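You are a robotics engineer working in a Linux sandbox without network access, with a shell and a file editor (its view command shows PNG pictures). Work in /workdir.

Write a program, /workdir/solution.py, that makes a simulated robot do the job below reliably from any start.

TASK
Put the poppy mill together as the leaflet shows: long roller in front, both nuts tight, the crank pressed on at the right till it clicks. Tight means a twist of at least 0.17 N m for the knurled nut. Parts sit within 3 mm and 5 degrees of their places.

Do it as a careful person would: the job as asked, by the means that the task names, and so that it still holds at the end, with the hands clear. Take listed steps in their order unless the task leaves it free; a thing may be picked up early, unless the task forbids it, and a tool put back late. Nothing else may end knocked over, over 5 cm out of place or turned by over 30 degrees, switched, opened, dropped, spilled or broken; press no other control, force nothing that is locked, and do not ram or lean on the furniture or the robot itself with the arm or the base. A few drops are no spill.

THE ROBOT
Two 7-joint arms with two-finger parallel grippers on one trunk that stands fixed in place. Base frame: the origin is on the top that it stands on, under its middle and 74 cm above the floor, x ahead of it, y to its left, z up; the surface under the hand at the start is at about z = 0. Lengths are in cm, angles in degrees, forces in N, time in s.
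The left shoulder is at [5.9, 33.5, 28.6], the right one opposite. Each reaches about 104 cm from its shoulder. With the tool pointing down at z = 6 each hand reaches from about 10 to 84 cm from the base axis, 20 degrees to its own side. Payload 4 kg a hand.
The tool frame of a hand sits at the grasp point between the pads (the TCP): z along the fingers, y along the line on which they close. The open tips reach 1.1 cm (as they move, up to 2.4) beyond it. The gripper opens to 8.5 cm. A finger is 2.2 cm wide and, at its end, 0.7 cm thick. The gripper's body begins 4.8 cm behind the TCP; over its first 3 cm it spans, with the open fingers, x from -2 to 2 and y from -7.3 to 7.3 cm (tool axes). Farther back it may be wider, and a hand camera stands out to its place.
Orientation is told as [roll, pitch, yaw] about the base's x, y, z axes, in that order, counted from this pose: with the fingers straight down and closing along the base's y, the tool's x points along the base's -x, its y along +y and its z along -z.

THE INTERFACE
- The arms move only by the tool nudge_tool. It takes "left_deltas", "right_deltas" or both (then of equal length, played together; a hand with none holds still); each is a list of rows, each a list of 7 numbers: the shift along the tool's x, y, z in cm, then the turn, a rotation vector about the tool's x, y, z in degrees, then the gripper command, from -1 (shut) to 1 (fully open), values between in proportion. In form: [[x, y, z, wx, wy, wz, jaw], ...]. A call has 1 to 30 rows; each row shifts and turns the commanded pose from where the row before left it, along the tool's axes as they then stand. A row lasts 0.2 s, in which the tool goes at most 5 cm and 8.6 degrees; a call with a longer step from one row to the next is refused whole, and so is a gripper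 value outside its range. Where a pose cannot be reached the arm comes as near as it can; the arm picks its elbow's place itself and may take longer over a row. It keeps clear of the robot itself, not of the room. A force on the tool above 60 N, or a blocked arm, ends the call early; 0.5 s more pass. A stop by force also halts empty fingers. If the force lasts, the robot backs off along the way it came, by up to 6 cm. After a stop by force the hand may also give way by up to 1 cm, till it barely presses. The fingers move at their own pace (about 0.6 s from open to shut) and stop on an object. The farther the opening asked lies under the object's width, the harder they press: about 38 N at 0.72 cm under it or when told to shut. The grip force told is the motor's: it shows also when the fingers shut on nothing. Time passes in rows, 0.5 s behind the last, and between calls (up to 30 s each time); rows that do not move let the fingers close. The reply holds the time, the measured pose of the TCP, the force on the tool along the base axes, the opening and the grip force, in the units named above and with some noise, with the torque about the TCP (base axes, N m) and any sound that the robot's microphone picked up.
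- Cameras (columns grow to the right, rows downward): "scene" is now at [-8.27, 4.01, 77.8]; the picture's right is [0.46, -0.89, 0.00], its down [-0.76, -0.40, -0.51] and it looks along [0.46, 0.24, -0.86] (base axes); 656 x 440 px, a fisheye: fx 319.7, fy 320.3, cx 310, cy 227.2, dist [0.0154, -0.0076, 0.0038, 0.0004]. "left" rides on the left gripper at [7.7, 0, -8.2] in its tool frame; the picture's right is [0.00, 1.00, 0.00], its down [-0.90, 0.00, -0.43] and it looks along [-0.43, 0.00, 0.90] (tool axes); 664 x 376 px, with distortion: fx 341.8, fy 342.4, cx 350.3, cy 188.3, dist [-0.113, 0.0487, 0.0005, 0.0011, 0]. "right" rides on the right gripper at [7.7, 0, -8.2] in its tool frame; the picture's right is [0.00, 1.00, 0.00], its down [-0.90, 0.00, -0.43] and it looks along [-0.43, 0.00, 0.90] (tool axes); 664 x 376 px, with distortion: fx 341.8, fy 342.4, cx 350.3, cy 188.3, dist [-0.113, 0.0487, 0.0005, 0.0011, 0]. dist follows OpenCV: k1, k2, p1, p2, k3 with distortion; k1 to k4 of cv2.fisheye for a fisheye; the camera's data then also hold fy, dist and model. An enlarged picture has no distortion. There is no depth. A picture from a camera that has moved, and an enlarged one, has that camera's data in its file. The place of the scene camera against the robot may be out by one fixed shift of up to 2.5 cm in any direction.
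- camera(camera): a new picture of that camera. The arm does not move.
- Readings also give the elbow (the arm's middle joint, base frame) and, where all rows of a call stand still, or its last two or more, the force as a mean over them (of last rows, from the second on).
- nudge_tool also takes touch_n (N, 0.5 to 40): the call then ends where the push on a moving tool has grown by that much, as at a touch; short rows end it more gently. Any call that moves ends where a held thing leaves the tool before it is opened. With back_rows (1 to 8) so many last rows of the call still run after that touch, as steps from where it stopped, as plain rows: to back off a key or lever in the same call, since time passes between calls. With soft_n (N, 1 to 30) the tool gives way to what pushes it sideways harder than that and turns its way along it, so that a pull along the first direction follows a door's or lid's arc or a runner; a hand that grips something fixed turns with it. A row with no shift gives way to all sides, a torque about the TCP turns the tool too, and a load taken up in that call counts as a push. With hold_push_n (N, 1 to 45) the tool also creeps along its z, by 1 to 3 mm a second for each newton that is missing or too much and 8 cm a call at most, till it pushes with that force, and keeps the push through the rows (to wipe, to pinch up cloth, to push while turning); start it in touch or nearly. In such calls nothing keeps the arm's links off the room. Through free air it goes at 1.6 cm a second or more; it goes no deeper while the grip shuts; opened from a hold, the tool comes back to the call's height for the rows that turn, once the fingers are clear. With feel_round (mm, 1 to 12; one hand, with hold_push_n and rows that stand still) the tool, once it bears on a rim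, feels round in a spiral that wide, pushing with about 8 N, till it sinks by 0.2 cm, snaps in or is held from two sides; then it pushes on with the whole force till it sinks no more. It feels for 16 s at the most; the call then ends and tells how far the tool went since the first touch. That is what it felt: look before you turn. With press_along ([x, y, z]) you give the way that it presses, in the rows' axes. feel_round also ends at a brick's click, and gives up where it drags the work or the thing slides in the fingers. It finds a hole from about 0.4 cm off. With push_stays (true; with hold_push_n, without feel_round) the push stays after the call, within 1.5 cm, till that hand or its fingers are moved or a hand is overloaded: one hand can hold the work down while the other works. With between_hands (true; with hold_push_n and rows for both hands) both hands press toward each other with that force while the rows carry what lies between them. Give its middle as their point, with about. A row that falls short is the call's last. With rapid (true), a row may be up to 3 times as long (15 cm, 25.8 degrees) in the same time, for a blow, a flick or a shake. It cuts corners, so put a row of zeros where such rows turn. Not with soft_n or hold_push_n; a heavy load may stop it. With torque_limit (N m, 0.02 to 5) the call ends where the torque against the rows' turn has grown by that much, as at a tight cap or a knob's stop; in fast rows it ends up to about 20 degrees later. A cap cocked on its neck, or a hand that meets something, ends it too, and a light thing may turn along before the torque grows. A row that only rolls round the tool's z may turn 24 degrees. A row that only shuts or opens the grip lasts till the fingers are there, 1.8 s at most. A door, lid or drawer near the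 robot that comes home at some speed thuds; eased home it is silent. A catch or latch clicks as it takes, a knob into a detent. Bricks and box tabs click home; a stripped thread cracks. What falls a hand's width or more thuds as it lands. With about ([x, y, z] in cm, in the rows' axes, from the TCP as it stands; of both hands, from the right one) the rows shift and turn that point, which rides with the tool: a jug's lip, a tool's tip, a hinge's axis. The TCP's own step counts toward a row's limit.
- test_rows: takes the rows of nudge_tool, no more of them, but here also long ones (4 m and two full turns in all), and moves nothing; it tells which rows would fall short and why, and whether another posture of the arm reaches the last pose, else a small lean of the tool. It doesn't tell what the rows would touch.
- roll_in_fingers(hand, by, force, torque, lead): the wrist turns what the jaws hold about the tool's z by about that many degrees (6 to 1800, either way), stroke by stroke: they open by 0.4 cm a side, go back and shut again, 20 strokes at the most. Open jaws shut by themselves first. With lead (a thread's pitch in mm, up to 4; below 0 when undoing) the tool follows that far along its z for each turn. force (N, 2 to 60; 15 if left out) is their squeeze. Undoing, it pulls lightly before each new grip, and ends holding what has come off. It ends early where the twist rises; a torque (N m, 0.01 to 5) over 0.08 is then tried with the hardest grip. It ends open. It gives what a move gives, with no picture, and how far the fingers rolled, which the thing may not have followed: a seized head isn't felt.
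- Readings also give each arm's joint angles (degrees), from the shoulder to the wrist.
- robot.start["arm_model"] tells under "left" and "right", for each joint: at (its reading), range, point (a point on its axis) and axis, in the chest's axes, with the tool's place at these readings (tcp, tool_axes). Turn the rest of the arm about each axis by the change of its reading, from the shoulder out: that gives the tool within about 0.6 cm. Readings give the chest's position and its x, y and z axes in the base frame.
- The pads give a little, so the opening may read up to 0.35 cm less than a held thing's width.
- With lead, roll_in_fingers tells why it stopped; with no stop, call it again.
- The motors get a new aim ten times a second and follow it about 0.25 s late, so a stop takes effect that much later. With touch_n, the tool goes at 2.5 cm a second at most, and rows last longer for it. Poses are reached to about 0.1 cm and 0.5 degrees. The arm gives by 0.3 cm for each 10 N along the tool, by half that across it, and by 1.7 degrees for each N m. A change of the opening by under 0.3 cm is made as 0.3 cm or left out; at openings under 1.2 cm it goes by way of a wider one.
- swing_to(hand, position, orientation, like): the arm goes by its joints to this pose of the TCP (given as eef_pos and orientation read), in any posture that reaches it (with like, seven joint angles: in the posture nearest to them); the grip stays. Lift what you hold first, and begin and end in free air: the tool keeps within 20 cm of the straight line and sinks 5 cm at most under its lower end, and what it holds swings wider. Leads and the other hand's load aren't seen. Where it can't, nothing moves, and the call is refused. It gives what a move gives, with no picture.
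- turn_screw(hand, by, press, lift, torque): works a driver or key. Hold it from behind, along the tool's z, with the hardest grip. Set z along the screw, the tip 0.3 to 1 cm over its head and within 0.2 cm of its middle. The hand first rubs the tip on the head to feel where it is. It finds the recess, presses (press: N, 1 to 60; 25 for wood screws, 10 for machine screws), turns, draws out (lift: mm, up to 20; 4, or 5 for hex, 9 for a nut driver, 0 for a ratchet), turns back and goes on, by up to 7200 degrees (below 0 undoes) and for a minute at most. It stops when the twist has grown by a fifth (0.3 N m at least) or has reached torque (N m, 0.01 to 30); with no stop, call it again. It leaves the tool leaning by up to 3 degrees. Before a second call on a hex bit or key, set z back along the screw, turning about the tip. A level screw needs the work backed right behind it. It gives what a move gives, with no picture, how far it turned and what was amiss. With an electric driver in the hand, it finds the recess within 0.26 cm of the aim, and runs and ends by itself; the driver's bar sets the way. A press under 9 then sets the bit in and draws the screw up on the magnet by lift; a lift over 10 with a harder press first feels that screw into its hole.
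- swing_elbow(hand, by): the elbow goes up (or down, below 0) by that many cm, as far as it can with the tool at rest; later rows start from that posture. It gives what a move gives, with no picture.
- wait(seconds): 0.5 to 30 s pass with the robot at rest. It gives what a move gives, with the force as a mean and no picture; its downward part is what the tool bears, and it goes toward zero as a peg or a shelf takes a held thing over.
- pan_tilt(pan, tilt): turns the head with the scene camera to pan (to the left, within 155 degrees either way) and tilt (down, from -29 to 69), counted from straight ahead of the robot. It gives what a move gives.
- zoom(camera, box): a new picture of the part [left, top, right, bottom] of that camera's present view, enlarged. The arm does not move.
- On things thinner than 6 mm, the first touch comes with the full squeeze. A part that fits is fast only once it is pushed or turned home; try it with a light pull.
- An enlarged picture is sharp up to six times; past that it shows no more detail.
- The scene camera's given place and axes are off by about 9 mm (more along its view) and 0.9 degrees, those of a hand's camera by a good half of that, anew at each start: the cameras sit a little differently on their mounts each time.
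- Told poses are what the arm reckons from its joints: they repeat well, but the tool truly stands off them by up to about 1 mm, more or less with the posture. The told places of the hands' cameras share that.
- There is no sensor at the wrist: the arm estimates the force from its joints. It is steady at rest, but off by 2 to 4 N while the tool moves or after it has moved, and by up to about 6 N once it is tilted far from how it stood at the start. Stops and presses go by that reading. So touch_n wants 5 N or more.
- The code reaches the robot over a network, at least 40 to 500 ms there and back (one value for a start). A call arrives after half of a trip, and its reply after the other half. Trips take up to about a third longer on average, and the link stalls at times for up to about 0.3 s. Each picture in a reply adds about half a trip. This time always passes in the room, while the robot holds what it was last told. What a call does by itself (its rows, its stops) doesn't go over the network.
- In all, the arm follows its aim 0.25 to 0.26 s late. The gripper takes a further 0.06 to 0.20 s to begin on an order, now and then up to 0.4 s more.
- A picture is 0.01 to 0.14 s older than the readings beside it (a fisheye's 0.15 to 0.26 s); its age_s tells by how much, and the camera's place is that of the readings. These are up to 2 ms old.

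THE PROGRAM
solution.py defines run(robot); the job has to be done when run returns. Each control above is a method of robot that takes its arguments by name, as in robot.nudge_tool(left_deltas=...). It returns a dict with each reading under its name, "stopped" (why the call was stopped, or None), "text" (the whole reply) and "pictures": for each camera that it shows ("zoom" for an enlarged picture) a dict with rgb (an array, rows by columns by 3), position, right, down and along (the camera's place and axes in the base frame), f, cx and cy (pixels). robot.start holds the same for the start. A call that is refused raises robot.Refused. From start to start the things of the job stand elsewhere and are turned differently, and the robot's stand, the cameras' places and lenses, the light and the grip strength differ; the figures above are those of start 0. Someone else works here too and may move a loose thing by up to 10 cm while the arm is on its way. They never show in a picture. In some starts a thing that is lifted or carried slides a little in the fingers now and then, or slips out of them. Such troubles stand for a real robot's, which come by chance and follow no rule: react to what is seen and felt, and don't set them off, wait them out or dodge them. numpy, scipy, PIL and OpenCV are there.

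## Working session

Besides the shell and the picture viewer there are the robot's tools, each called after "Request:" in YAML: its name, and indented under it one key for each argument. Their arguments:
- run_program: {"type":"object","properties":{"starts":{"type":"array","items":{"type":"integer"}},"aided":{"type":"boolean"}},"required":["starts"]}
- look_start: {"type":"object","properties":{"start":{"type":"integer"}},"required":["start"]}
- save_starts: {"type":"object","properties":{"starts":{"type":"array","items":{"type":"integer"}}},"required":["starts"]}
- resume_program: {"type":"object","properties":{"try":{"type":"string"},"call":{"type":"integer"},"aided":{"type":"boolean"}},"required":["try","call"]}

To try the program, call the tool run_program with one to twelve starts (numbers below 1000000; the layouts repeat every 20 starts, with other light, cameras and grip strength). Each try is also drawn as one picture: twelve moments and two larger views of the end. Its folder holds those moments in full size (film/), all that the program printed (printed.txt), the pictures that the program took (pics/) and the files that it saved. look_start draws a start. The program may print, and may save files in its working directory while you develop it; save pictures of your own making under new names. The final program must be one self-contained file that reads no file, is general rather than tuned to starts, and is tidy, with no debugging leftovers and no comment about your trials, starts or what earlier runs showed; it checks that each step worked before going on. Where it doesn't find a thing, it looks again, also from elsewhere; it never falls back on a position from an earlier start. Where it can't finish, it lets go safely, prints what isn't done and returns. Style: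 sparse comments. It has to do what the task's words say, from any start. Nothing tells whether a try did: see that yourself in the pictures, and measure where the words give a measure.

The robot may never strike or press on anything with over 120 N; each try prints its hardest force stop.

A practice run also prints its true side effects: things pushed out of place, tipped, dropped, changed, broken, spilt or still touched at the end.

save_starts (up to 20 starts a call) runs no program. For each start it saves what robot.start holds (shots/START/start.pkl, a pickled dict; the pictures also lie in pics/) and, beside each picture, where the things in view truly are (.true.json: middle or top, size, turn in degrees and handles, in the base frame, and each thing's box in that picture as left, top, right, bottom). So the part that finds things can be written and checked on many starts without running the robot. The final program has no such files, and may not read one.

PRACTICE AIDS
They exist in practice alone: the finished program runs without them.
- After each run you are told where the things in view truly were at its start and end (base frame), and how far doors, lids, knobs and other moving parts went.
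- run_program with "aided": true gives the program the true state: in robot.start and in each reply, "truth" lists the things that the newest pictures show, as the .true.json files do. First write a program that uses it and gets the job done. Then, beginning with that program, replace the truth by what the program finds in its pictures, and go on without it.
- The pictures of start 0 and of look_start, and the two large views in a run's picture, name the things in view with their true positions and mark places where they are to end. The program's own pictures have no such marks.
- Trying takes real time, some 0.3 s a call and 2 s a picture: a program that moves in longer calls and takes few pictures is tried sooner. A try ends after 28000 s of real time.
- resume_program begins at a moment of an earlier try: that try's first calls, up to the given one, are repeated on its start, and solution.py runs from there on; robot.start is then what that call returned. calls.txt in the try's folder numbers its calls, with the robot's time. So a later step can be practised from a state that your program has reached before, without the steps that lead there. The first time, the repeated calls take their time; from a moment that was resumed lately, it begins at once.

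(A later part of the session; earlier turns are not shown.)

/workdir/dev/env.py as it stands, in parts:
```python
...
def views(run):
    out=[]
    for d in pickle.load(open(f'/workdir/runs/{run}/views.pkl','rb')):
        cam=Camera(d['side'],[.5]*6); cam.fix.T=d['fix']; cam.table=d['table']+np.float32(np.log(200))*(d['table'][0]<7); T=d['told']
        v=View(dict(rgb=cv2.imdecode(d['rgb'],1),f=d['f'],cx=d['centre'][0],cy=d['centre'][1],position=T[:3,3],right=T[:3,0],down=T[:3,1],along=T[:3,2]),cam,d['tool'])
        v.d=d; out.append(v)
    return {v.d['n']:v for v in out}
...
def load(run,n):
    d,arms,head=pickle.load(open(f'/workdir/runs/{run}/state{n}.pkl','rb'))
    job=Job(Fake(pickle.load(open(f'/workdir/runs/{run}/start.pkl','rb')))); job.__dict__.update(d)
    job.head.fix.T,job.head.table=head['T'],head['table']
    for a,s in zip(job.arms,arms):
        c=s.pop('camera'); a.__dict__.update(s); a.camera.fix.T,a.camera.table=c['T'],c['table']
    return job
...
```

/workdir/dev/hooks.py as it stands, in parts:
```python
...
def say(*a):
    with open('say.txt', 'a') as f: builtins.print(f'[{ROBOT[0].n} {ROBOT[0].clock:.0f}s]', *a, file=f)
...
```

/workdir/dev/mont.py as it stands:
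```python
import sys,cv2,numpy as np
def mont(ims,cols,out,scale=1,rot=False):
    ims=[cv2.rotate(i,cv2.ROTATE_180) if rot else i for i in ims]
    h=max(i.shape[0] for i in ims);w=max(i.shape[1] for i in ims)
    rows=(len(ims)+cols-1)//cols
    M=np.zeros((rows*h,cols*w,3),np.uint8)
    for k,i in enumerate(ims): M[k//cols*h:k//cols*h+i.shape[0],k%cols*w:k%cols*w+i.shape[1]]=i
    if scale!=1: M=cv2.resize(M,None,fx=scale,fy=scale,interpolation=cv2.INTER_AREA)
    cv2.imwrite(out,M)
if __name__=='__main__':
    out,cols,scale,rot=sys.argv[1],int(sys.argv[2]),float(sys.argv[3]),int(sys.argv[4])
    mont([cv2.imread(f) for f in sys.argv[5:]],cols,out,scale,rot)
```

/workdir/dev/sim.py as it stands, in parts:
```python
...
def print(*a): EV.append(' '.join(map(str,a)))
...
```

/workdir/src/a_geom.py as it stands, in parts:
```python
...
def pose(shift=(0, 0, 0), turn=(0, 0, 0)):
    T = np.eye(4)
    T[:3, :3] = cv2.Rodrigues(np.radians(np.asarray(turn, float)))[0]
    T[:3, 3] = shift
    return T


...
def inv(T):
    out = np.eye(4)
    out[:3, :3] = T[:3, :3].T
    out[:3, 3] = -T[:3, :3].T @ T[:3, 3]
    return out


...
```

```bash
cd /workdir; grep -A3 -E "^--- (68|71|72|73|78|79) " runs/032_start216/log.txt | cut -c1-900; sed -n 98,175p runs/032_start216/say.txt | cut -c1-220
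```

```text
--- 68 nudge_tool {}
clock: 132.6
left_eef_pos: [32.86, 59.84, 41.13]
left_orientation: [-0.4, -0.1, -151.7]
--
--- 71 nudge_tool {}
clock: 134.2
left_eef_pos: [32.87, 59.84, 41.13]
left_orientation: [-0.4, -0.1, -151.7]
--
--- 72 nudge_tool {'touch_n': 8.0}
clock: 136.5
left_eef_pos: [32.87, 59.84, 41.13]
left_orientation: [-0.4, -0.1, -151.7]
--
--- 73 nudge_tool {}
clock: 137.8
left_eef_pos: [32.87, 59.84, 41.13]
left_orientation: [-0.4, -0.1, -151.7]
--
--- 78 nudge_tool {}
clock: 140.6
left_eef_pos: [32.87, 59.84, 41.13]
left_orientation: [-0.4, -0.1, -151.7]
--
--- 79 nudge_tool {'touch_n': 8.0}
clock: 142.8
left_eef_pos: [32.87, 59.84, 41.13]
left_orientation: [-0.4, -0.1, -151.7]
[110 186s]   sight hold [ 0.1  -0.13  0.44] [ 1.16 -0.18 -0.12]
[110 186s]   match <lambda> body [0. 0.]
[110 186s]   anchor [0. 0. 0. 0. 0. 0.]
[113 190s]   feel short 10.8 err [  0.04 -10.79  -0.26   0.16   0.22   0.3 ] F [-0.5, 0.6, -1.6]
[113 190s] PRINT caught scuttle
[116 192s]   travel right True [14.06 -0.27  8.79] err [ 0.06 -0.05  0.04  0.36 -0.18 -0.11] elbow off 20 [35, 41, -62] 0.0s
[117 192s]   match sight scuttle [0.75 0.66]
[117 192s]   sight hold [ 0.01 -0.03 -0.03] [0.56 0.07 0.24]
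[117 192s]   match <lambda> body [0. 0.]
[117 192s]   anchor [-0.02  0.   -0.01 -0.   -0.    0.  ]
[120 196s]   feel short 10.8 err [ -0.01 -10.8   -0.44  -0.08   0.4    0.15] F [0.1, 0.4, -2.2]
[120 196s] PRINT caught scuttle
[123 199s]   travel right True [14.02 -0.3   8.7 ] err [ 0.08  0.09 -0.07  0.02 -0.19 -0.27] elbow off 20 [36, 41, -60] 0.0s
[124 199s]   match sight scuttle [0.76 0.67]
[124 199s]   sight hold [ 0.   -0.04  0.04] [0.53 0.07 0.03]
[124 199s]   match <lambda> body [0.67 0.03]
[124 199s]   anchor [-0.01  0.02 -0.01 -0.   -0.   -0.  ]
[127 202s]   feel short 10.81 err [  0.04 -10.8   -0.39   0.25  -0.14   0.26] F [-1.5, 0.0, 0.0]
[127 202s] PRINT caught scuttle
[128 204s] PRINT scuttle: the scuttle doesn't go home
[128 204s] choose scuttle right w 0.53 open 0.53 pick [14.06 -0.37  8.76] tilt 3 roll 172 play 21 put [ 40.25 -45.83   6.7 ] tilt 2 roll 195 play 22 0.2s
[128 204s] PRINT LAY scuttle [ 37. -51.] [0]
[132 214s]   travel right True [ 40.25 -45.83   9.7 ] err [-0.07  0.01  0.11  0.15 -0.32 -0.16] elbow off 12 [-49, 34, -41] 0.1s
[133 214s]   match sight scuttle [0.66 0.78]
[133 214s]   sight hold [-0.05 -0.18  0.68] [ 0.84  0.08 -0.48]
[135 218s]   feel short -0.01 err [ 0.05 -0.06  0.   -0.11 -0.06 -0.24] F [0.4, -0.9, 1.6]
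[136 219s]   jaws 2.5300000000000002 2.48 F [0.6, -0.8, 2.3]
[138 221s]   match inspect scuttle [0.67 0.98]
[138 221s]   inspect scuttle [  37.58  -51.07   -0.08   -0.01   -0.35 -120.21] moved [0.18 0.54]
[138 221s] choose scuttle right w 0.45 open 2.6500000000000004 pick [ 40.47 -46.06   6.37] tilt 0 roll 190 play 21 put [28.69 -0.11  7.66] tilt 0 roll 145 play 27 0.8s
[140 223s]   travel right True [ 40.45 -46.02  14.37] err [-0.04 -0.04  0.06  0.15  0.15  0.39] elbow off 12 [-55, 28, -47] 0.0s
[141 223s]   match inspect scuttle [0.73 0.99]
[141 223s]   inspect scuttle [  37.6   -51.05   -0.02   -0.26   -0.77 -120.17] moved [0.06 0.41]
[144 228s]   feel short -0.03 err [-0.    0.02  0.03  0.11  0.06 -0.07] F [0.9, 0.1, 1.6]
[145 230s]   jaws 0.0 0.47 F [1.1, 0.3, 1.7]
[149 238s]    > nudge_tool stopped in row 18 (right hand): the held thing left the tool; the commanded pose is now the measured one thud
[149 238s] PRINT scuttle: the scuttle slipped out of the fingers
[150 240s] FIND AGAIN
[152 246s]   travel right True [ 32.85 -59.88  41.05] err [ 0.09 -0.15 -0.01  0.1   0.2  -0.12] elbow off 13 [-94, 23, -77] 0.0s
[153 251s]   straighten right [-94.4  23.  -76.8  76.1  22.6  97.5  -8.9] [-47.5   9.2  -3.   77.4   0.4  93.4  13.8]
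[160 251s]   find scene scuttle 0.82 [17.44  1.64  0.   -0.    0.    1.22]
[162 264s]   travel right True [16.33  6.01 19.57] err [ 0.01  0.09  0.17 -0.3  -0.1   0.2 ] elbow off 11 [42, 27, -46] 0.1s
[165 269s]   travel right True [20.14 -0.58 19.57] err [-0.02  0.05 -0.06 -0.    0.1   0.1 ] elbow off 4 [51, 15, -19] 0.0s
[169 277s]   travel right True [12.09  0.47 19.57] err [-0.03 -0.03 -0.02  0.1  -0.1   0.3 ] elbow off 19 [27, 32, -76] 0.1s
[170 277s]   looks 3 at [16.33  1.61  2.45]
[170 277s]   cand scuttle False [463.02   0.79   0.84] [17.48  1.72 -0.05 -0.   -0.    1.08] 8.4s
[170 277s]   cand scuttle False [426.05   0.74   0.84] [  17.48    1.72   -0.04    0.     -0.   -178.89] 8.4s
[170 277s]   cand scuttle False [253.34   0.76   0.87] [ 17.48   1.72   4.9  179.99   1.74  -0.  ] 8.4s
[170 277s] choose scuttle NONE {} 1.1s
[170 277s] MAKE WAY scuttle
[170 277s] choose scuttle NONE {} 0.9s
[170 277s] choose scuttle left w 7.7 open 8.5 pick [17.48  1.72  3.76] tilt 0 roll 109 play 12 put [50.55 34.96  3.8 ] tilt 0 roll 123 play 26 0.3s
[170 277s] choose scuttle left w 7.7 open 8.5 pick [17.48  1.72  3.76] tilt 0 roll 109 play 12 put [50.55 34.96  3.8 ] tilt 0 roll 123 play 26 0.9s
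[172 314s]   travel right True [ 32.85 -59.88  41.05] err [ 0.13  0.08  0.04 -0.2   0.   -0.2 ] elbow off 10 [-91, 19, -66] 0.1s
[173 319s]   straighten right [-91.   18.8 -66.5  76.2  17.2  95.6  92.7] [-46.3   9.   -1.6  77.8   0.1  93.  109.9]
[175 324s]   travel left True [17.48  1.72 11.76] err [-0.13 -0.01 -0.02  0.    0.2   0.08] elbow off 7 [46, 24, -31] 0.1s
[176 324s]   match inspect scuttle [0.57 1.  ]
[176 324s]   inspect scuttle [17.49  1.78  0.08  0.43 -0.2   1.  ] moved [0.14 0.49]
[179 329s]   feel short 0.06 err [ 0.    0.06 -0.06 -0.13 -0.2  -0.1 ] F [1.3, -3.7, 1.7]
[180 331s]   jaws 0.0 7.69 F [1.5, -2.8, 0.8]
[181 333s] PRINT LAY scuttle [51. 35.] [0]
[185 341s]   travel left True [50.55 34.96  6.8 ] err [-0.04 -0.03  0.11 -0.2  -0.1   0.1 ] elbow off 3 [-8, 37, -8] 0.1s
[186 341s]   match sight scuttle [0.71 0.92]
[186 341s]   sight hold [-0.07 -0.04  0.13] [ 0.73 -0.59 -0.01]
[188 345s]   feel short 0.22 err [-0.01  0.03 -0.22  0.43  0.01  0.1 ] F [1.3, -2.8, 2.0]
[189 346s]   jaws 8.5 8.53 F [1.5, -2.1, 1.7]
[191 348s]   match inspect scuttle [0.6 1. ]
[191 348s]   inspect scuttle [50.6  35.    0.02  0.81  0.28 60.03] moved [0.07 0.42]
[191 348s] choose scuttle left w 0.45 open 2.6500000000000004 pick [47.79 29.94  6.47] tilt 1 roll 205 play 28 put [28.69 -0.11  7.66] tilt 0 roll 214 play 27 0.1s
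[193 352s]   travel left True [47.88 29.86 14.47] err [-0.03  0.03 -0.04  0.05  0.11 -0.06] elbow off 9 [-19, 31, -34] 0.0s
[194 352s]   match inspect scuttle [0.78 1.  ]
[194 352s]   inspect scuttle [50.63 34.94  0.   -0.12  0.14 60.03] moved [0.07 0.9 ]
[197 357s]   feel short 0.03 err [-0.02  0.02 -0.03 -0.13 -0.04 -0.07] F [1.3, -2.6, 2.5]
[198 358s]   jaws 0.0 0.47 F [1.1, -2.7, 2.7]
[203 367s]   travel left True [14.07 -0.16  8.46] err [ 0.03 -0.12  0.07  0.1   0.1   0.22] elbow off 13 [44, 34, -43] 0.1s
[204 367s]   match sight scuttle [0.63 0.75]
[204 367s]   sight hold [0.01 0.15 0.62] [-0.8   0.05  0.08]
[204 367s]   match <lambda> body [0.92 0.08]
```

```bash
cd /workdir; for s in 216 217 230; do echo "== $s"; grep -B7 -A9 -E "caught (hopper|cover)" runs/032_start$s/say.txt | cut -c1-200; done; echo == 219;  sed -n '/STEP scuttle/,/STEP long/p' runs/032_start219/say.txt | cut -c1-200
```

```text
== 216
[557 1333s]   jaws 0.0 7.75 F [1.9, -1.4, 1.7]
[562 1344s]   travel left True [34.65 -0.09 23.57] err [-0.12 -0.12  0.15  0.19  0.    0.36] elbow off 2 [63, 15, -7] 0.1s
[563 1344s]   match sight hopper [0.87 0.93]
[563 1344s]   sight hold [-0.18  0.01  0.19] [ 0.06 -4.24 -0.16]
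[563 1344s]   match <lambda> body [0. 0.]
[563 1344s]   anchor [0. 0. 0. 0. 0. 0.]
[566 1349s]   feel short 0.76 err [ 0.44  0.08 -0.62  0.19 -0.14  0.11] F [-0.9, -3.1, 0.5]
[566 1349s] PRINT caught hopper
[569 1352s]   travel left True [34.13 -0.09 23.8 ] err [ 0.   -0.03 -0.03 -0.29  0.36 -0.22] elbow off 1 [67, 14, -6] 0.0s
[570 1352s]   match sight hopper [0.87 0.93]
[570 1352s]   sight hold [-0.01  0.   -0.01] [ 0.03 -0.09 -0.04]
[570 1352s]   match <lambda> body [0. 0.]
[570 1352s]   anchor [0. 0. 0. 0. 0. 0.]
[573 1357s]   feel short 0.15 err [ 0.1   0.06 -0.11 -0.03  0.17 -0.02] F [0.6, -4.8, 3.7]
[574 1358s]   jaws 8.5 8.53 F [1.3, -5.0, 1.5]
[576 1360s]   match <lambda> body [0.8  0.06]
[576 1360s]   anchor [-0.01  0.05 -0.01 -0.   -0.   -0.04]
--
[586 1382s]   jaws 0.0 2.17 F [1.0, 1.2, 1.8]
[590 1389s]   travel right True [34.86 -0.17 27.34] err [-0.16  0.05 -0.04  0.22 -0.24 -0.22] elbow off 4 [36, 20, -18] 0.1s
[591 1389s]   match sight cover [0.89 0.76]
[591 1389s]   sight hold [-0.15 -0.01  0.01] [-0.01 -0.36  3.17]
[591 1389s]   match <lambda> hopper [0.84 0.32]
[591 1389s]   anchor [ 0.05 -0.02 -0.01  0.01  0.    0.02]
[594 1393s]   feel short 0.75 err [-0.03 -0.03 -0.75  0.01 -0.09  0.17] F [1.5, 0.4, -0.9]
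[594 1393s] PRINT caught cover
[597 1396s]   travel right True [34.92 -0.28 27.35] err [-0.06  0.02 -0.    0.02 -0.09  0.15] elbow off 4 [36, 20, -17] 0.0s
[598 1396s]   match sight cover [0.85 0.76]
[598 1396s]   sight hold [ 0.06 -0.04 -0.04] [1.17 0.83 0.22]
[598 1396s]   match <lambda> hopper [0.79 0.3 ]
[598 1396s]   anchor [ 0.05 -0.02 -0.01  0.01  0.    0.01]
[601 1401s]   feel short 0.17 err [-0.   -0.06 -0.17  0.18  0.05 -0.03] F [0.6, 1.6, 2.5]
[602 1402s]   jaws 4.17 4.15 F [1.5, 0.7, 1.1]
[604 1404s]   match <lambda> hopper [0.73 0.17]
[604 1404s]   anchor [ 0.03 -0.02 -0.   -0.    0.   -0.02]
== 217
[296 807s]   jaws 0.0 7.8 F [-0.7, 1.2, -0.4]
[301 816s]   travel left True [ 39.87 -10.05  23.62] err [-0.11 -0.03 -0.06 -0.2  -0.2   0.1 ] elbow off 9 [34, 40, -35] 0.1s
[302 816s]   match sight hopper [0.79 0.89]
[302 816s]   sight hold [-0.04 -0.01 -0.03] [ 0.06 -0.37  0.25]
[302 816s]   match <lambda> body [0.78 0.4 ]
[302 816s]   anchor [-0.03  0.03 -0.01 -0.    0.01 -0.04]
[305 821s]   feel short 0.88 err [-0.02 -0.04 -0.89 -0.24  0.24 -0.28] F [0.3, -0.1, -2.8]
[305 821s] PRINT caught hopper
[308 823s]   travel left True [ 39.86 -10.04  23.59] err [ 0.01 -0.02 -0.01  0.26 -0.27 -0.05] elbow off 9 [35, 40, -34] 0.0s
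[309 823s]   match sight hopper [0.81 0.89]
[309 823s]   sight hold [ 0.01 -0.   -0.01] [0.03 0.12 0.01]
[309 823s]   match <lambda> body [0.77 0.39]
[309 823s]   anchor [-0.05  0.02 -0.02 -0.   -0.02  0.05]
[312 828s]   feel short 0.17 err [-0.05 -0.03 -0.18 -0.11  0.33  0.01] F [0.5, 0.2, 0.6]
[313 829s]   jaws 8.5 8.53 F [0.8, 0.0, 1.6]
[315 831s]   match <lambda> body [0.77 0.17]
[315 831s]   anchor [-0.07  0.04 -0.02 -0.   -0.01 -0.02]
== 230
[292 796s]   jaws 0.0 7.75 F [2.5, 4.1, 0.1]
[297 804s]   travel left True [ 39.82 -10.08  23.62] err [ 0.02 -0.02 -0.08 -0.   -0.   -0.42] elbow off 5 [43, 37, -17] 0.1s
[298 804s]   match sight hopper [0.74 0.85]
[298 804s]   sight hold [-0.02 -0.01 -0.02] [ 0.11 -0.3   0.1 ]
[298 804s]   match <lambda> body [0.81 0.23]
[298 804s]   anchor [-0.07  0.07 -0.02 -0.01 -0.01  0.04]
[301 808s]   feel short 0.95 err [ 0.06  0.01 -0.95 -0.28  0.5   0.02] F [2.9, 2.3, -1.2]
[301 808s] PRINT caught hopper
[304 812s]   travel left True [ 39.81 -10.07  23.6 ] err [ 0.06  0.01 -0.04 -0.29 -0.3   0.08] elbow off 4 [43, 37, -17] 0.0s
[305 812s]   match sight hopper [0.76 0.85]
[305 812s]   sight hold [ 0.03 -0.01  0.  ] [0.06 0.24 0.01]
[305 812s]   match <lambda> body [0.84 0.22]
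[305 812s]   anchor [-0.07  0.08 -0.01 -0.01 -0.01  0.01]
[308 816s]   feel short 0.15 err [ 0.    0.03 -0.15 -0.02 -0.26  0.1 ] F [1.3, 2.1, 1.6]
[309 817s]   jaws 8.5 8.53 F [2.3, 3.2, -2.1]
[311 819s]   match <lambda> body [0.83 0.43]
[311 819s]   anchor [-0.05  0.09 -0.02 -0.01 -0.03  0.02]
== 219
[53 99s] ==== STEP scuttle
[53 99s] choose scuttle left w 0.45 open 2.6500000000000004 pick [29.9  40.83  6.47] tilt 0 roll 99 play 3 put [28.67 -5.02  7.66] tilt 0 roll 211 play 31 0.4s
[56 110s]   travel left True [29.9  40.83 14.47] err [-0.03  0.07 -0.08 -0.2   0.2   0.19] elbow off 0 [-11, 8, 7] 0.1s
[57 110s]   match inspect scuttle [0.67 0.99]
[57 110s]   inspect scuttle [  24.37   40.03    0.01   -0.39    1.38 -170.85] moved [0.2  0.96]
[60 115s]   feel short 0.09 err [ 0.03 -0.07 -0.09  0.11 -0.04 -0.06] F [0.4, -2.4, -1.6]
[61 116s]   jaws 0.0 0.47 F [0.5, -2.3, -1.7]
[66 129s]   travel left True [14.05 -5.    8.46] err [ 0.22 -0.04 -0.11 -0.1   0.2  -0.09] elbow off 12 [50, 36, -40] 0.1s
[67 129s]   match sight scuttle [0.79 0.72]
[67 129s]   sight hold [0.01 0.06 0.2 ] [-0.1  -0.9   0.12]
[67 129s]   match <lambda> body [0.96 0.07]
[67 129s]   anchor [ 0.04 -0.06  0.01  0.    0.    0.05]
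[70 133s]   feel short 10.76 err [-0.07 10.76 -0.    0.19  0.11  0.67] F [-2.3, -1.8, -3.1]
[70 133s] PRINT caught scuttle
[73 135s]   travel left True [14.11 -4.9   8.65] err [-0.03 -0.04 -0.06 -0.1  -0.4   0.03] elbow off 12 [50, 36, -39] 0.0s
[74 135s]   match sight scuttle [0.81 0.72]
[74 135s]   sight hold [ 0.01  0.01 -0.  ] [-0.15 -0.02 -0.03]
[74 135s]   match <lambda> body [0.94 0.07]
[74 135s]   anchor [ 0.06 -0.04  0.01  0.    0.    0.04]
[77 144s]   feel short -0.08 err [-0.13 -0.08 -0.03  0.05 -0.32  0.04] F [-2.7, -1.5, -3.3]
[78 145s]   feel short -0.0 err [ 0.07  0.02 -0.02  0.05  0.18  0.03] F [-1.3, -3.0, -2.0]
[79 147s]   feel short 0.06 err [-0.02  0.06  0.08 -0.05  0.18  0.03] F [-3.6, -1.5, -1.0]
[80 148s]   feel short 0.12 err [ 0.02  0.06 -0.11  0.15 -0.42  0.04] F [-5.3, -0.8, -1.9]
[81 149s]   jaws 2.4699999999999998 2.48 F [-1.2, -2.0, -2.4]
[83 152s]   match <lambda> body [0.89 0.89]
[83 152s]   anchor [ 0.1   0.03 -0.01  0.01  0.    0.08]
[83 152s]   match check scuttle [0.59 0.57]
[83 152s] CHECK scuttle [-0.49 -0.1   1.48 -3.16  0.42  0.98]
[85 154s]   travel left True [34.24 -8.85 20.24] err [ 0.01 -0.03  0.05 -0.1  -0.1  -0.  ] elbow off 11 [33, 38, -39] 0.0s
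[86 154s]   match <lambda> body [0.86 0.84]
[86 154s]   anchor [ 0.09  0.02 -0.04  0.    0.    0.13]
[86 154s]   match check scuttle [0.73 0.36]
[86 154s] CHECK scuttle [-0.43 -0.2   1.38  0.83  1.18  0.9 ]
[86 154s] PRINT scuttle: the scuttle sits 0.3 cm and 2 degrees off its place
[86 154s] choose scuttle right w 0.45 open 1.35 pick [28.76 -5.4   7.96] tilt 1 roll 136 play 23 put [28.67 -5.02  7.66] tilt 0 roll 141 play 23 0.1s
[88 159s]   travel left True [38.24 53.15 41.05] err [-0.12 -0.11 -0.18  0.   -0.1   0.06] elbow off 2 [-42, 10, -13] 0.0s
[91 168s]   travel right True [28.93 -5.52 15.96] err [ 0.08  0.08 -0.03  0.03 -0.14 -0.09] elbow off 14 [8, 29, -56] 0.1s
[92 168s]   match inspect scuttle [0.75 0.58]
[92 168s]   inspect scuttle [34.39 -5.01  1.32  0.62  1.22 -0.45] moved [0.23 1.28]
[95 172s]   feel short -0.1 err [-0.01  0.05  0.1   0.07  0.09  0.14] F [1.2, 1.1, 0.6]
[96 173s]   jaws 0.0 0.53 F [-1.1, 0.9, 1.6]
[100 180s]   travel right True [14.05 -5.    8.46] err [-0.02  0.07  0.01  0.2   0.2   0.41] elbow off 12 [39, 29, -45] 0.0s
[101 180s]   match sight scuttle [0.76 0.71]
[101 180s]   sight hold [-0.11 -0.13  0.32] [ 0.71 -0.59 -0.27]
[101 180s]   match <lambda> body [0.87 0.04]
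[101 180s]   anchor [-0.    0.02 -0.01 -0.   -0.    0.  ]
[104 188s]   feel short -0.15 err [-0.08  0.15  0.06 -0.09  0.11  0.15] F [0.6, 1.1, -0.9]
[105 189s]   feel short -0.04 err [ 0.02 -0.04  0.03 -0.09  0.21 -0.35] F [0.8, 2.2, 0.3]
[106 191s]   feel short 0.11 err [ 0.01 -0.11  0.07  0.31 -0.39  0.05] F [-1.8, -0.4, -1.4]
[107 192s]   feel short 0.12 err [-0.05 -0.09 -0.09  0.11  0.11 -0.25] F [-4.7, -0.7, 1.5]
[108 194s]   jaws 2.4699999999999998 2.48 F [-0.2, -0.1, 0.8]
[110 196s]   match <lambda> body [0.85 0.89]
[110 196s]   anchor [ 0.05  0.01 -0.05 -0.07  0.   -0.  ]
[110 196s]   match check scuttle [0.75 0.58]
[110 196s] CHECK scuttle [-0.47  0.04  1.3   0.13  0.02  0.02]
[110 196s] ==== STEP long roller
```

```bash
cd /workdir; sed -n '/STEP crank/,/STEP hopper/p' runs/032_start217/say.txt | cut -c1-200; grep -h "CHECK crank" runs/0{26,28,32}_*/say.txt; cat shots/0/pics/*scene*.true.json 2>/dev/null | head -c 2500
```

```text
[261 749s] ==== STEP crank
[261 749s] choose crank right w 2.2 open 4.4 pick [ 20.95 -43.36   2.77] tilt 29 roll 184 play 11 put [ 38.45 -20.15  11.16] tilt 33 roll 243 play 45 0.3s
[263 753s]   travel right True [ 20.8  -47.23   9.77] err [-0.02  0.06  0.18  0.31 -0.4   0.19] elbow off 10 [-88, 33, -31] 0.0s
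[264 753s]   match inspect crank [0.61 1.  ]
[264 753s]   inspect crank [ 20.88 -40.61   1.04  88.76  -1.83  -2.83] moved [0.17 1.03]
[267 758s]   feel short -0.02 err [ 0.   -0.01  0.02 -0.02  0.06  0.34] F [0.4, 1.7, 0.1]
[268 759s]   jaws 0.0 2.21 F [-0.3, 1.6, -0.5]
[273 765s]   travel right True [ 38.46 -23.    11.16] err [ 0.06  0.03  0.02 -0.11 -0.02 -0.01] elbow off 12 [-32, 39, -35] 0.1s
[274 765s]   match sight crank [0.62 0.81]
[274 765s]   sight hold [-0.    0.02  0.  ] [-0.6   0.36 -0.19]
[274 765s]   match <lambda> body [0.91 0.28]
[274 765s]   anchor [-0.05  0.05  0.01  0.   -0.02  0.02]
[277 773s]   feel short 0.44 err [ 0.4  -0.11 -0.17 -0.02  0.09  0.31] F [-1.3, 0.5, -1.7]
[279 779s]    > nudge_tool  snap
[280 782s] PRINT PRESS True 19 [-0.9  0.   0.5] went 0.12
[281 783s]   jaws 4.21 4.21 F [-1.6, 2.0, -1.7]
[284 790s]   match <lambda> body [0.77 0.43]
[284 790s]   anchor [-0.03  0.04 -0.01 -0.01 -0.01  0.01]
[284 790s]   match check crank [0.67 1.  ]
[284 790s]   match check crank [0.67 1.  ]
[284 790s] CHECK crank [ -1.9   -7.62   9.67  82.55  43.86 -43.24]
[286 794s]   travel right True [ 41.81 -23.88  23.16] err [ 0.06 -0.11  0.08 -0.2   0.2   0.2 ] elbow off 7 [-15, 17, -38] 0.0s
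[287 794s]   match <lambda> body [0.86 0.52]
[287 794s]   anchor [-0.07  0.03  0.01 -0.02 -0.01 -0.03]
[287 794s]   match check crank [0.69 1.  ]
[287 794s] CHECK crank [ -1.9   -7.52   9.61  81.76  43.42 -43.26]
[287 794s] ==== STEP hopper
[268 816s] CHECK crank [ -1.9   -7.39   9.55  68.03  74.54 -69.78]
[294 830s] CHECK crank [ -1.91  -7.39   9.49  47.43  94.1  -95.51]
[304 849s] CHECK crank [ -1.85  -7.3    9.57  47.82  94.25 -95.29]
[247 806s] CHECK crank [ -1.93  -7.66   9.61  67.74  72.81 -69.12]
[258 831s] CHECK crank [ -1.86  -7.36   9.61  68.14  70.86 -71.  ]
[342 924s] CHECK crank [ -1.81  -7.31   9.59  69.37  69.43 -71.07]
[256 884s] CHECK crank [ -1.88  -7.32   9.54  69.11  69.18 -69.18]
[275 840s] CHECK crank [ -1.85  -7.4    9.62  70.22  68.5  -68.71]
[278 837s] CHECK crank [ -1.86  -7.28   9.49  69.11  68.93 -69.61]
[320 947s] CHECK crank [ -1.78  -7.37   9.57  69.48  68.53 -68.8 ]
[315 888s] CHECK crank [ -1.94  -7.44   9.46  73.06  67.03 -64.45]
[325 909s] CHECK crank [ -1.86  -7.31   9.5   71.59  65.65 -65.73]
[275 787s] CHECK crank [ -1.84  -7.34   9.6   68.46  69.99 -69.87]
[269 851s] CHECK crank [ -1.87  -7.26   9.47  69.53  68.58 -69.61]
[269 851s] CHECK crank [ -1.89  -7.27   9.52  69.05  68.76 -69.2 ]
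[306 866s] CHECK crank [ -1.93  -7.68   9.55  72.96  68.63 -68.69]
[316 885s] CHECK crank [ -1.96  -7.29   9.57  69.67  67.98 -68.19]
[476 1173s] CHECK crank [ -1.87  -7.28   9.51  69.63  68.63 -69.18]
[284 790s] CHECK crank [ -1.9   -7.62   9.67  82.55  43.86 -43.24]
[287 794s] CHECK crank [ -1.9   -7.52   9.61  81.76  43.42 -43.26]
[345 987s] CHECK crank [ -1.87  -7.27   9.46  69.28  68.82 -69.1 ]
[305 849s] CHECK crank [ -1.87  -7.34   9.65  69.19  68.89 -68.8 ]
[283 780s] CHECK crank [ -1.83  -7.46   9.49  67.68  67.92 -70.06]
{"time_s": 0.0, "things": [{"name": "meal scuttle", "centre": [21.8, 5.5, 2.5], "size": [7.7, 14.2, 5.0], "yaw": -119.0, "tilt": 0, "foot_top_z": [0.0, 5.0], "box": [332, 257, 391, 312]}, {"name": "long roller", "centre": [22.6, -11.0, 2.8], "size": [3.6, 3.6, 15.2], "yaw": 31.0, "tilt": 90, "foot_top_z": [0.6, 5.0], "box": [389, 301, 447, 320]}, {"name": "short roller", "centre": [15.8, -13.5, 2.8], "size": [3.6, 3.6, 12.4], "yaw": 31.0, "tilt": 90, "foot_top_z": [0.7, 4.9], "box": [394, 329, 443, 350]}, {"name": "axle keeper", "centre": [39.7, 40.9, 1.6], "size": [2.4, 6.8, 3.2], "yaw": 66.0, "tilt": 0, "foot_top_z": [0.0, 3.3], "box": [259, 175, 283, 196]}, {"name": "axle keeper", "centre": [30.0, 18.5, 1.6], "size": [2.4, 6.8, 3.2], "yaw": 6.0, "tilt": 0, "foot_top_z": [0.0, 3.3], "box": [311, 231, 338, 250]}, {"name": "seed hopper", "centre": [60.6, 8.2, 4.3], "size": [7.8, 12.0, 8.5], "yaw": 101.0, "tilt": 0, "foot_top_z": [0.0, 8.5], "box": [380, 147, 416, 196]}, {"name": "hopper cover", "centre": [35.5, -21.4, 1.8], "size": [8.2, 11.6, 3.5], "yaw": -171.0, "tilt": 0, "foot_top_z": [0.0, 3.5], "box": [443, 264, 485, 307]}, {"name": "knurled nut", "centre": [41.7, 20.8, 0.8], "size": [2.5, 2.4, 1.6], "yaw": -78.0, "tilt": 0, "foot_top_z":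 [0.0, 1.6], "box": [330, 203, 340, 213]}, {"name": "knurled nut", "centre": [43.4, 27.5, 0.8], "size": [2.5, 2.4, 1.6], "yaw": 173.0, "tilt": 0, "foot_top_z": [0.0, 1.6], "box": [313, 190, 321, 199]}, {"name": "mill crank", "centre": [24.9, -29.5, 1.1], "size": [8.8, 2.2, 5.8], "yaw": -75.0, "tilt": 89, "foot_top_z": [-0.2, 2.3], "box": [463, 315, 498, 347]}, {"name": "leaflet", "centre": [66.0, -32.7, 13.3], "size": [42.0, 19.3, 26.5], "yaw": -87.0, "tilt": 0, "foot_top_z": [0.0, 26.5], "box": [447, 137, 605, 271]}, {"name": "roller rest", "centre": [18.9, -11.6, 1.6], "size": [11.2, 12.4, 3.2], "yaw": -59.0, "tilt": 0, "foot_top_z": [0.0, 3.2], "box": [386, 297, 446, 355]}]}
```

View /workdir/start0/pics/000_scene.png

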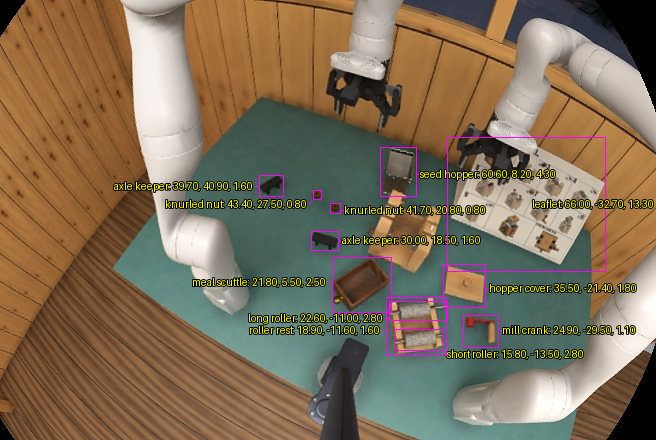

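```bash
cd /workdir; ls dev | head -80; ls runs | head -100 | tr '\n' ' '; ls runs/00[0-3]*/pics 2>/dev/null | head -40
```

```text
b1.py
b2.py
b3.py
c1.py
c2.py
col0.py
dims.py
e1.py
e2.py
e3.py
e4.py
e5.py
e6.py
e7.py
env.py
fit1.pkl
fit2.pkl
fit_lin0.0.pkl
fit_log0.0.pkl
fit_raw-0.5.pkl
fit_raw0.0.pkl
fit_raw0.5.pkl
g1.py
g2.py
g3.py
g4.py
g5.py
hooks.py
joints.py
lib0.py
main.py
mk.sh
mont.py
n1.py
n2.py
p1.py
p2.py
p3.py
r1.py
r2.py
r3.py
r4.py
s1.py
s2.py
s3.py
sh.py
sim.py
sim2.py
sub.py
t1.py
x1.py
x2.py
x3.py
x4.py
002_start1 003_start0 004_start0 005_start0 006_start0 007_start0 009_start100 009_start101 009_start102 009_start103 009_start104 009_start105 009_start106 009_start107 009_start108 009_start109 009_start110 009_start111 010_start112 010_start113 010_start114 010_start115 010_start116 010_start117 010_start118 010_start119 011_start0 012_start0 013_start0 014_start0 015_start0 016_start0 017_start0 018_start0 019_start1 019_start2 019_start3 019_start4 019_start5 019_start6 020_start1 020_start2 020_start3 020_start4 020_start5 020_start6 021_start3 022_start6 024_start10 024_start11 024_start12 024_start6 024_start7 024_start8 024_start9 025_start13 025_start14 025_start15 025_start16 025_start17 025_start18 025_start19 026_start201 026_start202 026_start203 026_start204 026_start206 026_start207 026_start208 027_start206 028_start200 028_start205 028_start209 028_start210 028_start211 028_start212 028_start213 029_start205 030_start205 031_start205 032_start214 032_start215 032_start216 032_start217 032_start218 032_start219 032_start230 runs/002_start1/pics:
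000_left.json
000_left.png
000_right.json
000_right.png
000_scene.json
000_scene.png

runs/003_start0/pics:
000_left.json
000_left.png
000_right.json
000_right.png
000_scene.json
000_scene.png
002_scene.json
002_scene.png
004_scene.json
004_scene.png
005_zoom.json
005_zoom.png
006_zoom.json
006_zoom.png
007_zoom.json
007_zoom.png
008_zoom.json
008_zoom.png
009_zoom.json
009_zoom.png
```

```bash
cd /workdir; ls pics | head -50; python3 - <<'E'
import cv2,glob,numpy as np
fs=sorted(glob.glob('runs/003_start0/pics/*zoom.png'))[:16]
ims=[cv2.putText(cv2.resize(cv2.imread(f),(320,215)),f[-12:],(5,20),0,0.6,(0,255,255),2) for f in fs]
while len(ims)%4: ims.append(np.zeros_like(ims[0]))
cv2.imwrite('pics/mont_z.jpg',np.vstack([np.hstack(ims[i:i+4]) for i in range(0,len(ims),4)]))
E
```

```text
layouts.png
s2.jpg
```

View /workdir/pics/mont_z.jpg

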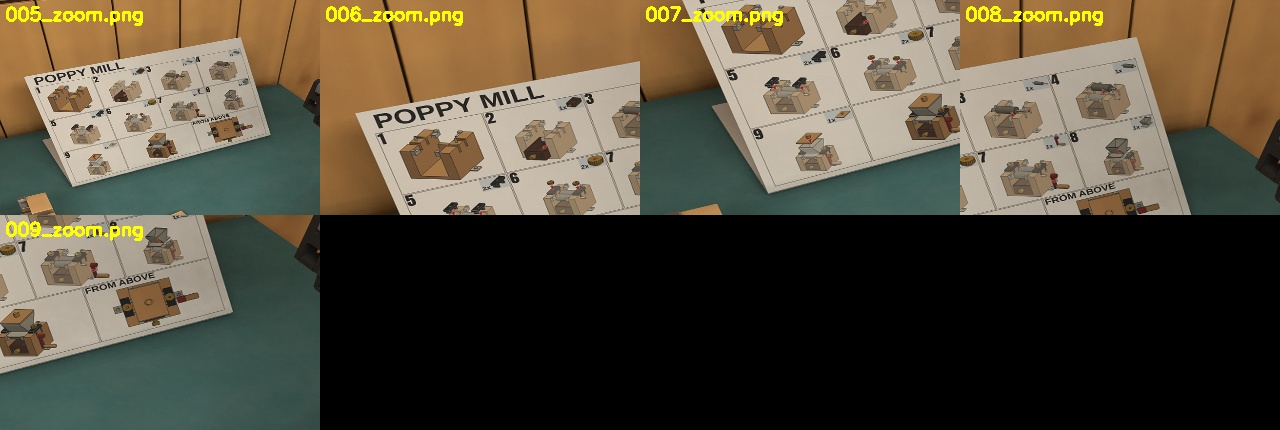

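```bash
cd /workdir; export OMP_NUM_THREADS=1 OPENBLAS_NUM_THREADS=1; cat dev/env.py | head -40; cat > dev/k1.py <<'E'
import sys,glob,pickle,re
sys.path.insert(0,'/workdir/dev')
from env import *
for d in sorted(glob.glob('/workdir/runs/0[23][2468]_start*')):
    try: V=pickle.load(open(d+'/views.pkl','rb'))
    except Exception: continue
    sw=[]
    for v in V:
        if v.get('held')=='crank':
            T=inv(v['places']['body'])@v['tool']@v['hold']
            if abs(T[2,3]-9.57)<1: sw.append(round(np.degrees(np.arctan2(-T[0,0],-T[2,0]))))
    fin=[]
    for l in open(d+'/say.txt'):
        if 'CHECK crank' in l:
            x=np.array(re.findall(r'-?\d+\.\d*',l.split('crank')[1]),float); T=pose(x[:3],x[3:]); fin.append((round(np.degrees(np.arctan2(-T[0,0],-T[2,0]))),x[1]))
    if sw: print(d[-12:],sw,fin)
E
python3 dev/k1.py
```

```text
import sys,glob,pickle,json,time
sys.path.insert(0,'/workdir/dev')
from mont import mont
for _f in sorted(glob.glob('/workdir/src/[a-z]_*.py')): exec(compile(open(_f).read(),_f,'exec'))
np.set_printoptions(precision=2,suppress=True,linewidth=200)
def draw(view,objs,im=None,col=(255,255,0),step=.1):
    if im is None: im=np.ascontiguousarray(view.rgb[:,:,::-1]).copy()
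    for k,(sh,T) in enumerate(objs):
        P,_=view.edge_spots(sh,T,objs[:k]+objs[k+1:],step)
        for u in view.project(apply(T,P)): im[int(round(u[1])),int(round(u[0]))]=col
    return im
def yaw(T): return np.degrees(np.arctan2(T[1,0],T[0,0]))
def views(run):
    out=[]
    for d in pickle.load(open(f'/workdir/runs/{run}/views.pkl','rb')):
        cam=Camera(d['side'],[.5]*6); cam.fix.T=d['fix']; cam.table=d['table']+np.float32(np.log(200))*(d['table'][0]<7); T=d['told']
        v=View(dict(rgb=cv2.imdecode(d['rgb'],1),f=d['f'],cx=d['centre'][0],cy=d['centre'][1],position=T[:3,3],right=T[:3,0],down=T[:3,1],along=T[:3,2]),cam,d['tool'])
        v.d=d; out.append(v)
    return {v.d['n']:v for v in out}
def six(T): return np.r_[T[:3,3],turn_of(T)]
def big(view,objs,box=None,k=3,step=.05,hiders=()):
    im=cv2.resize(np.ascontiguousarray(view.rgb[:,:,::-1]),None,fx=k,fy=k,interpolation=cv2.INTER_CUBIC)
    for sh,T in objs:
        P,_=view.edge_spots(sh,T,list(hiders),step)
        for u in (view.project(apply(T,P))+.5)*k-.5: im[int(round(u[1])),int(round(u[0]))]=(255,255,0)
    im=im[::-1,::-1]
    if box: im=im[box[1]*k:box[3]*k,box[0]*k:box[2]*k]
    return np.ascontiguousarray(im)
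class Fake:
    Refused=RuntimeError
    def __init__(s,start): s.start=start
    def test_rows(s,**k): return {}
def load(run,n):
    d,arms,head=pickle.load(open(f'/workdir/runs/{run}/state{n}.pkl','rb'))
    job=Job(Fake(pickle.load(open(f'/workdir/runs/{run}/start.pkl','rb')))); job.__dict__.update(d)
    job.head.fix.T,job.head.table=head['T'],head['table']
    for a,s in zip(job.arms,arms):
        c=s.pop('camera'); a.__dict__.update(s); a.camera.fix.T,a.camera.table=c['T'],c['table']
    return job
def ways_of(job,step): return [Way(w.cost,[job.places[step.anchor]@T for T in w.poses]) for w in step.ways]
026_start201 [-90] [(4, np.float64(-7.39))]
026_start202 [45] [(36, np.float64(-7.39)), (36, np.float64(-7.3))]
026_start203 [-30] [(2, np.float64(-7.66)), (2, np.float64(-7.36))]
026_start204 [45] [(1, np.float64(-7.31))]
026_start207 [-90] [(0, np.float64(-7.32))]
026_start208 [-75] [(-1, np.float64(-7.4))]
028_start200 [-90] [(0, np.float64(-7.28))]
028_start209 [0] [(-1, np.float64(-7.37))]
028_start211 [-90, -90] [(-5, np.float64(-7.44)), (-5, np.float64(-7.31))]
028_start212 [-90] [(1, np.float64(-7.34))]
028_start213 [-90] [(0, np.float64(-7.26))]
032_start214 [-90] [(0, np.float64(-7.27))]
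032_start215 [45] [(-2, np.float64(-7.68)), (-2, np.float64(-7.29))]
032_start216 [-90] [(-1, np.float64(-7.28))]
032_start217 [-75] [(-34, np.float64(-7.62)), (-34, np.float64(-7.52))]
032_start218 [-90] [(0, np.float64(-7.27))]
032_start219 [15] [(-1, np.float64(-7.34))]
032_start230 [0] [(0, np.float64(-7.46))]
```

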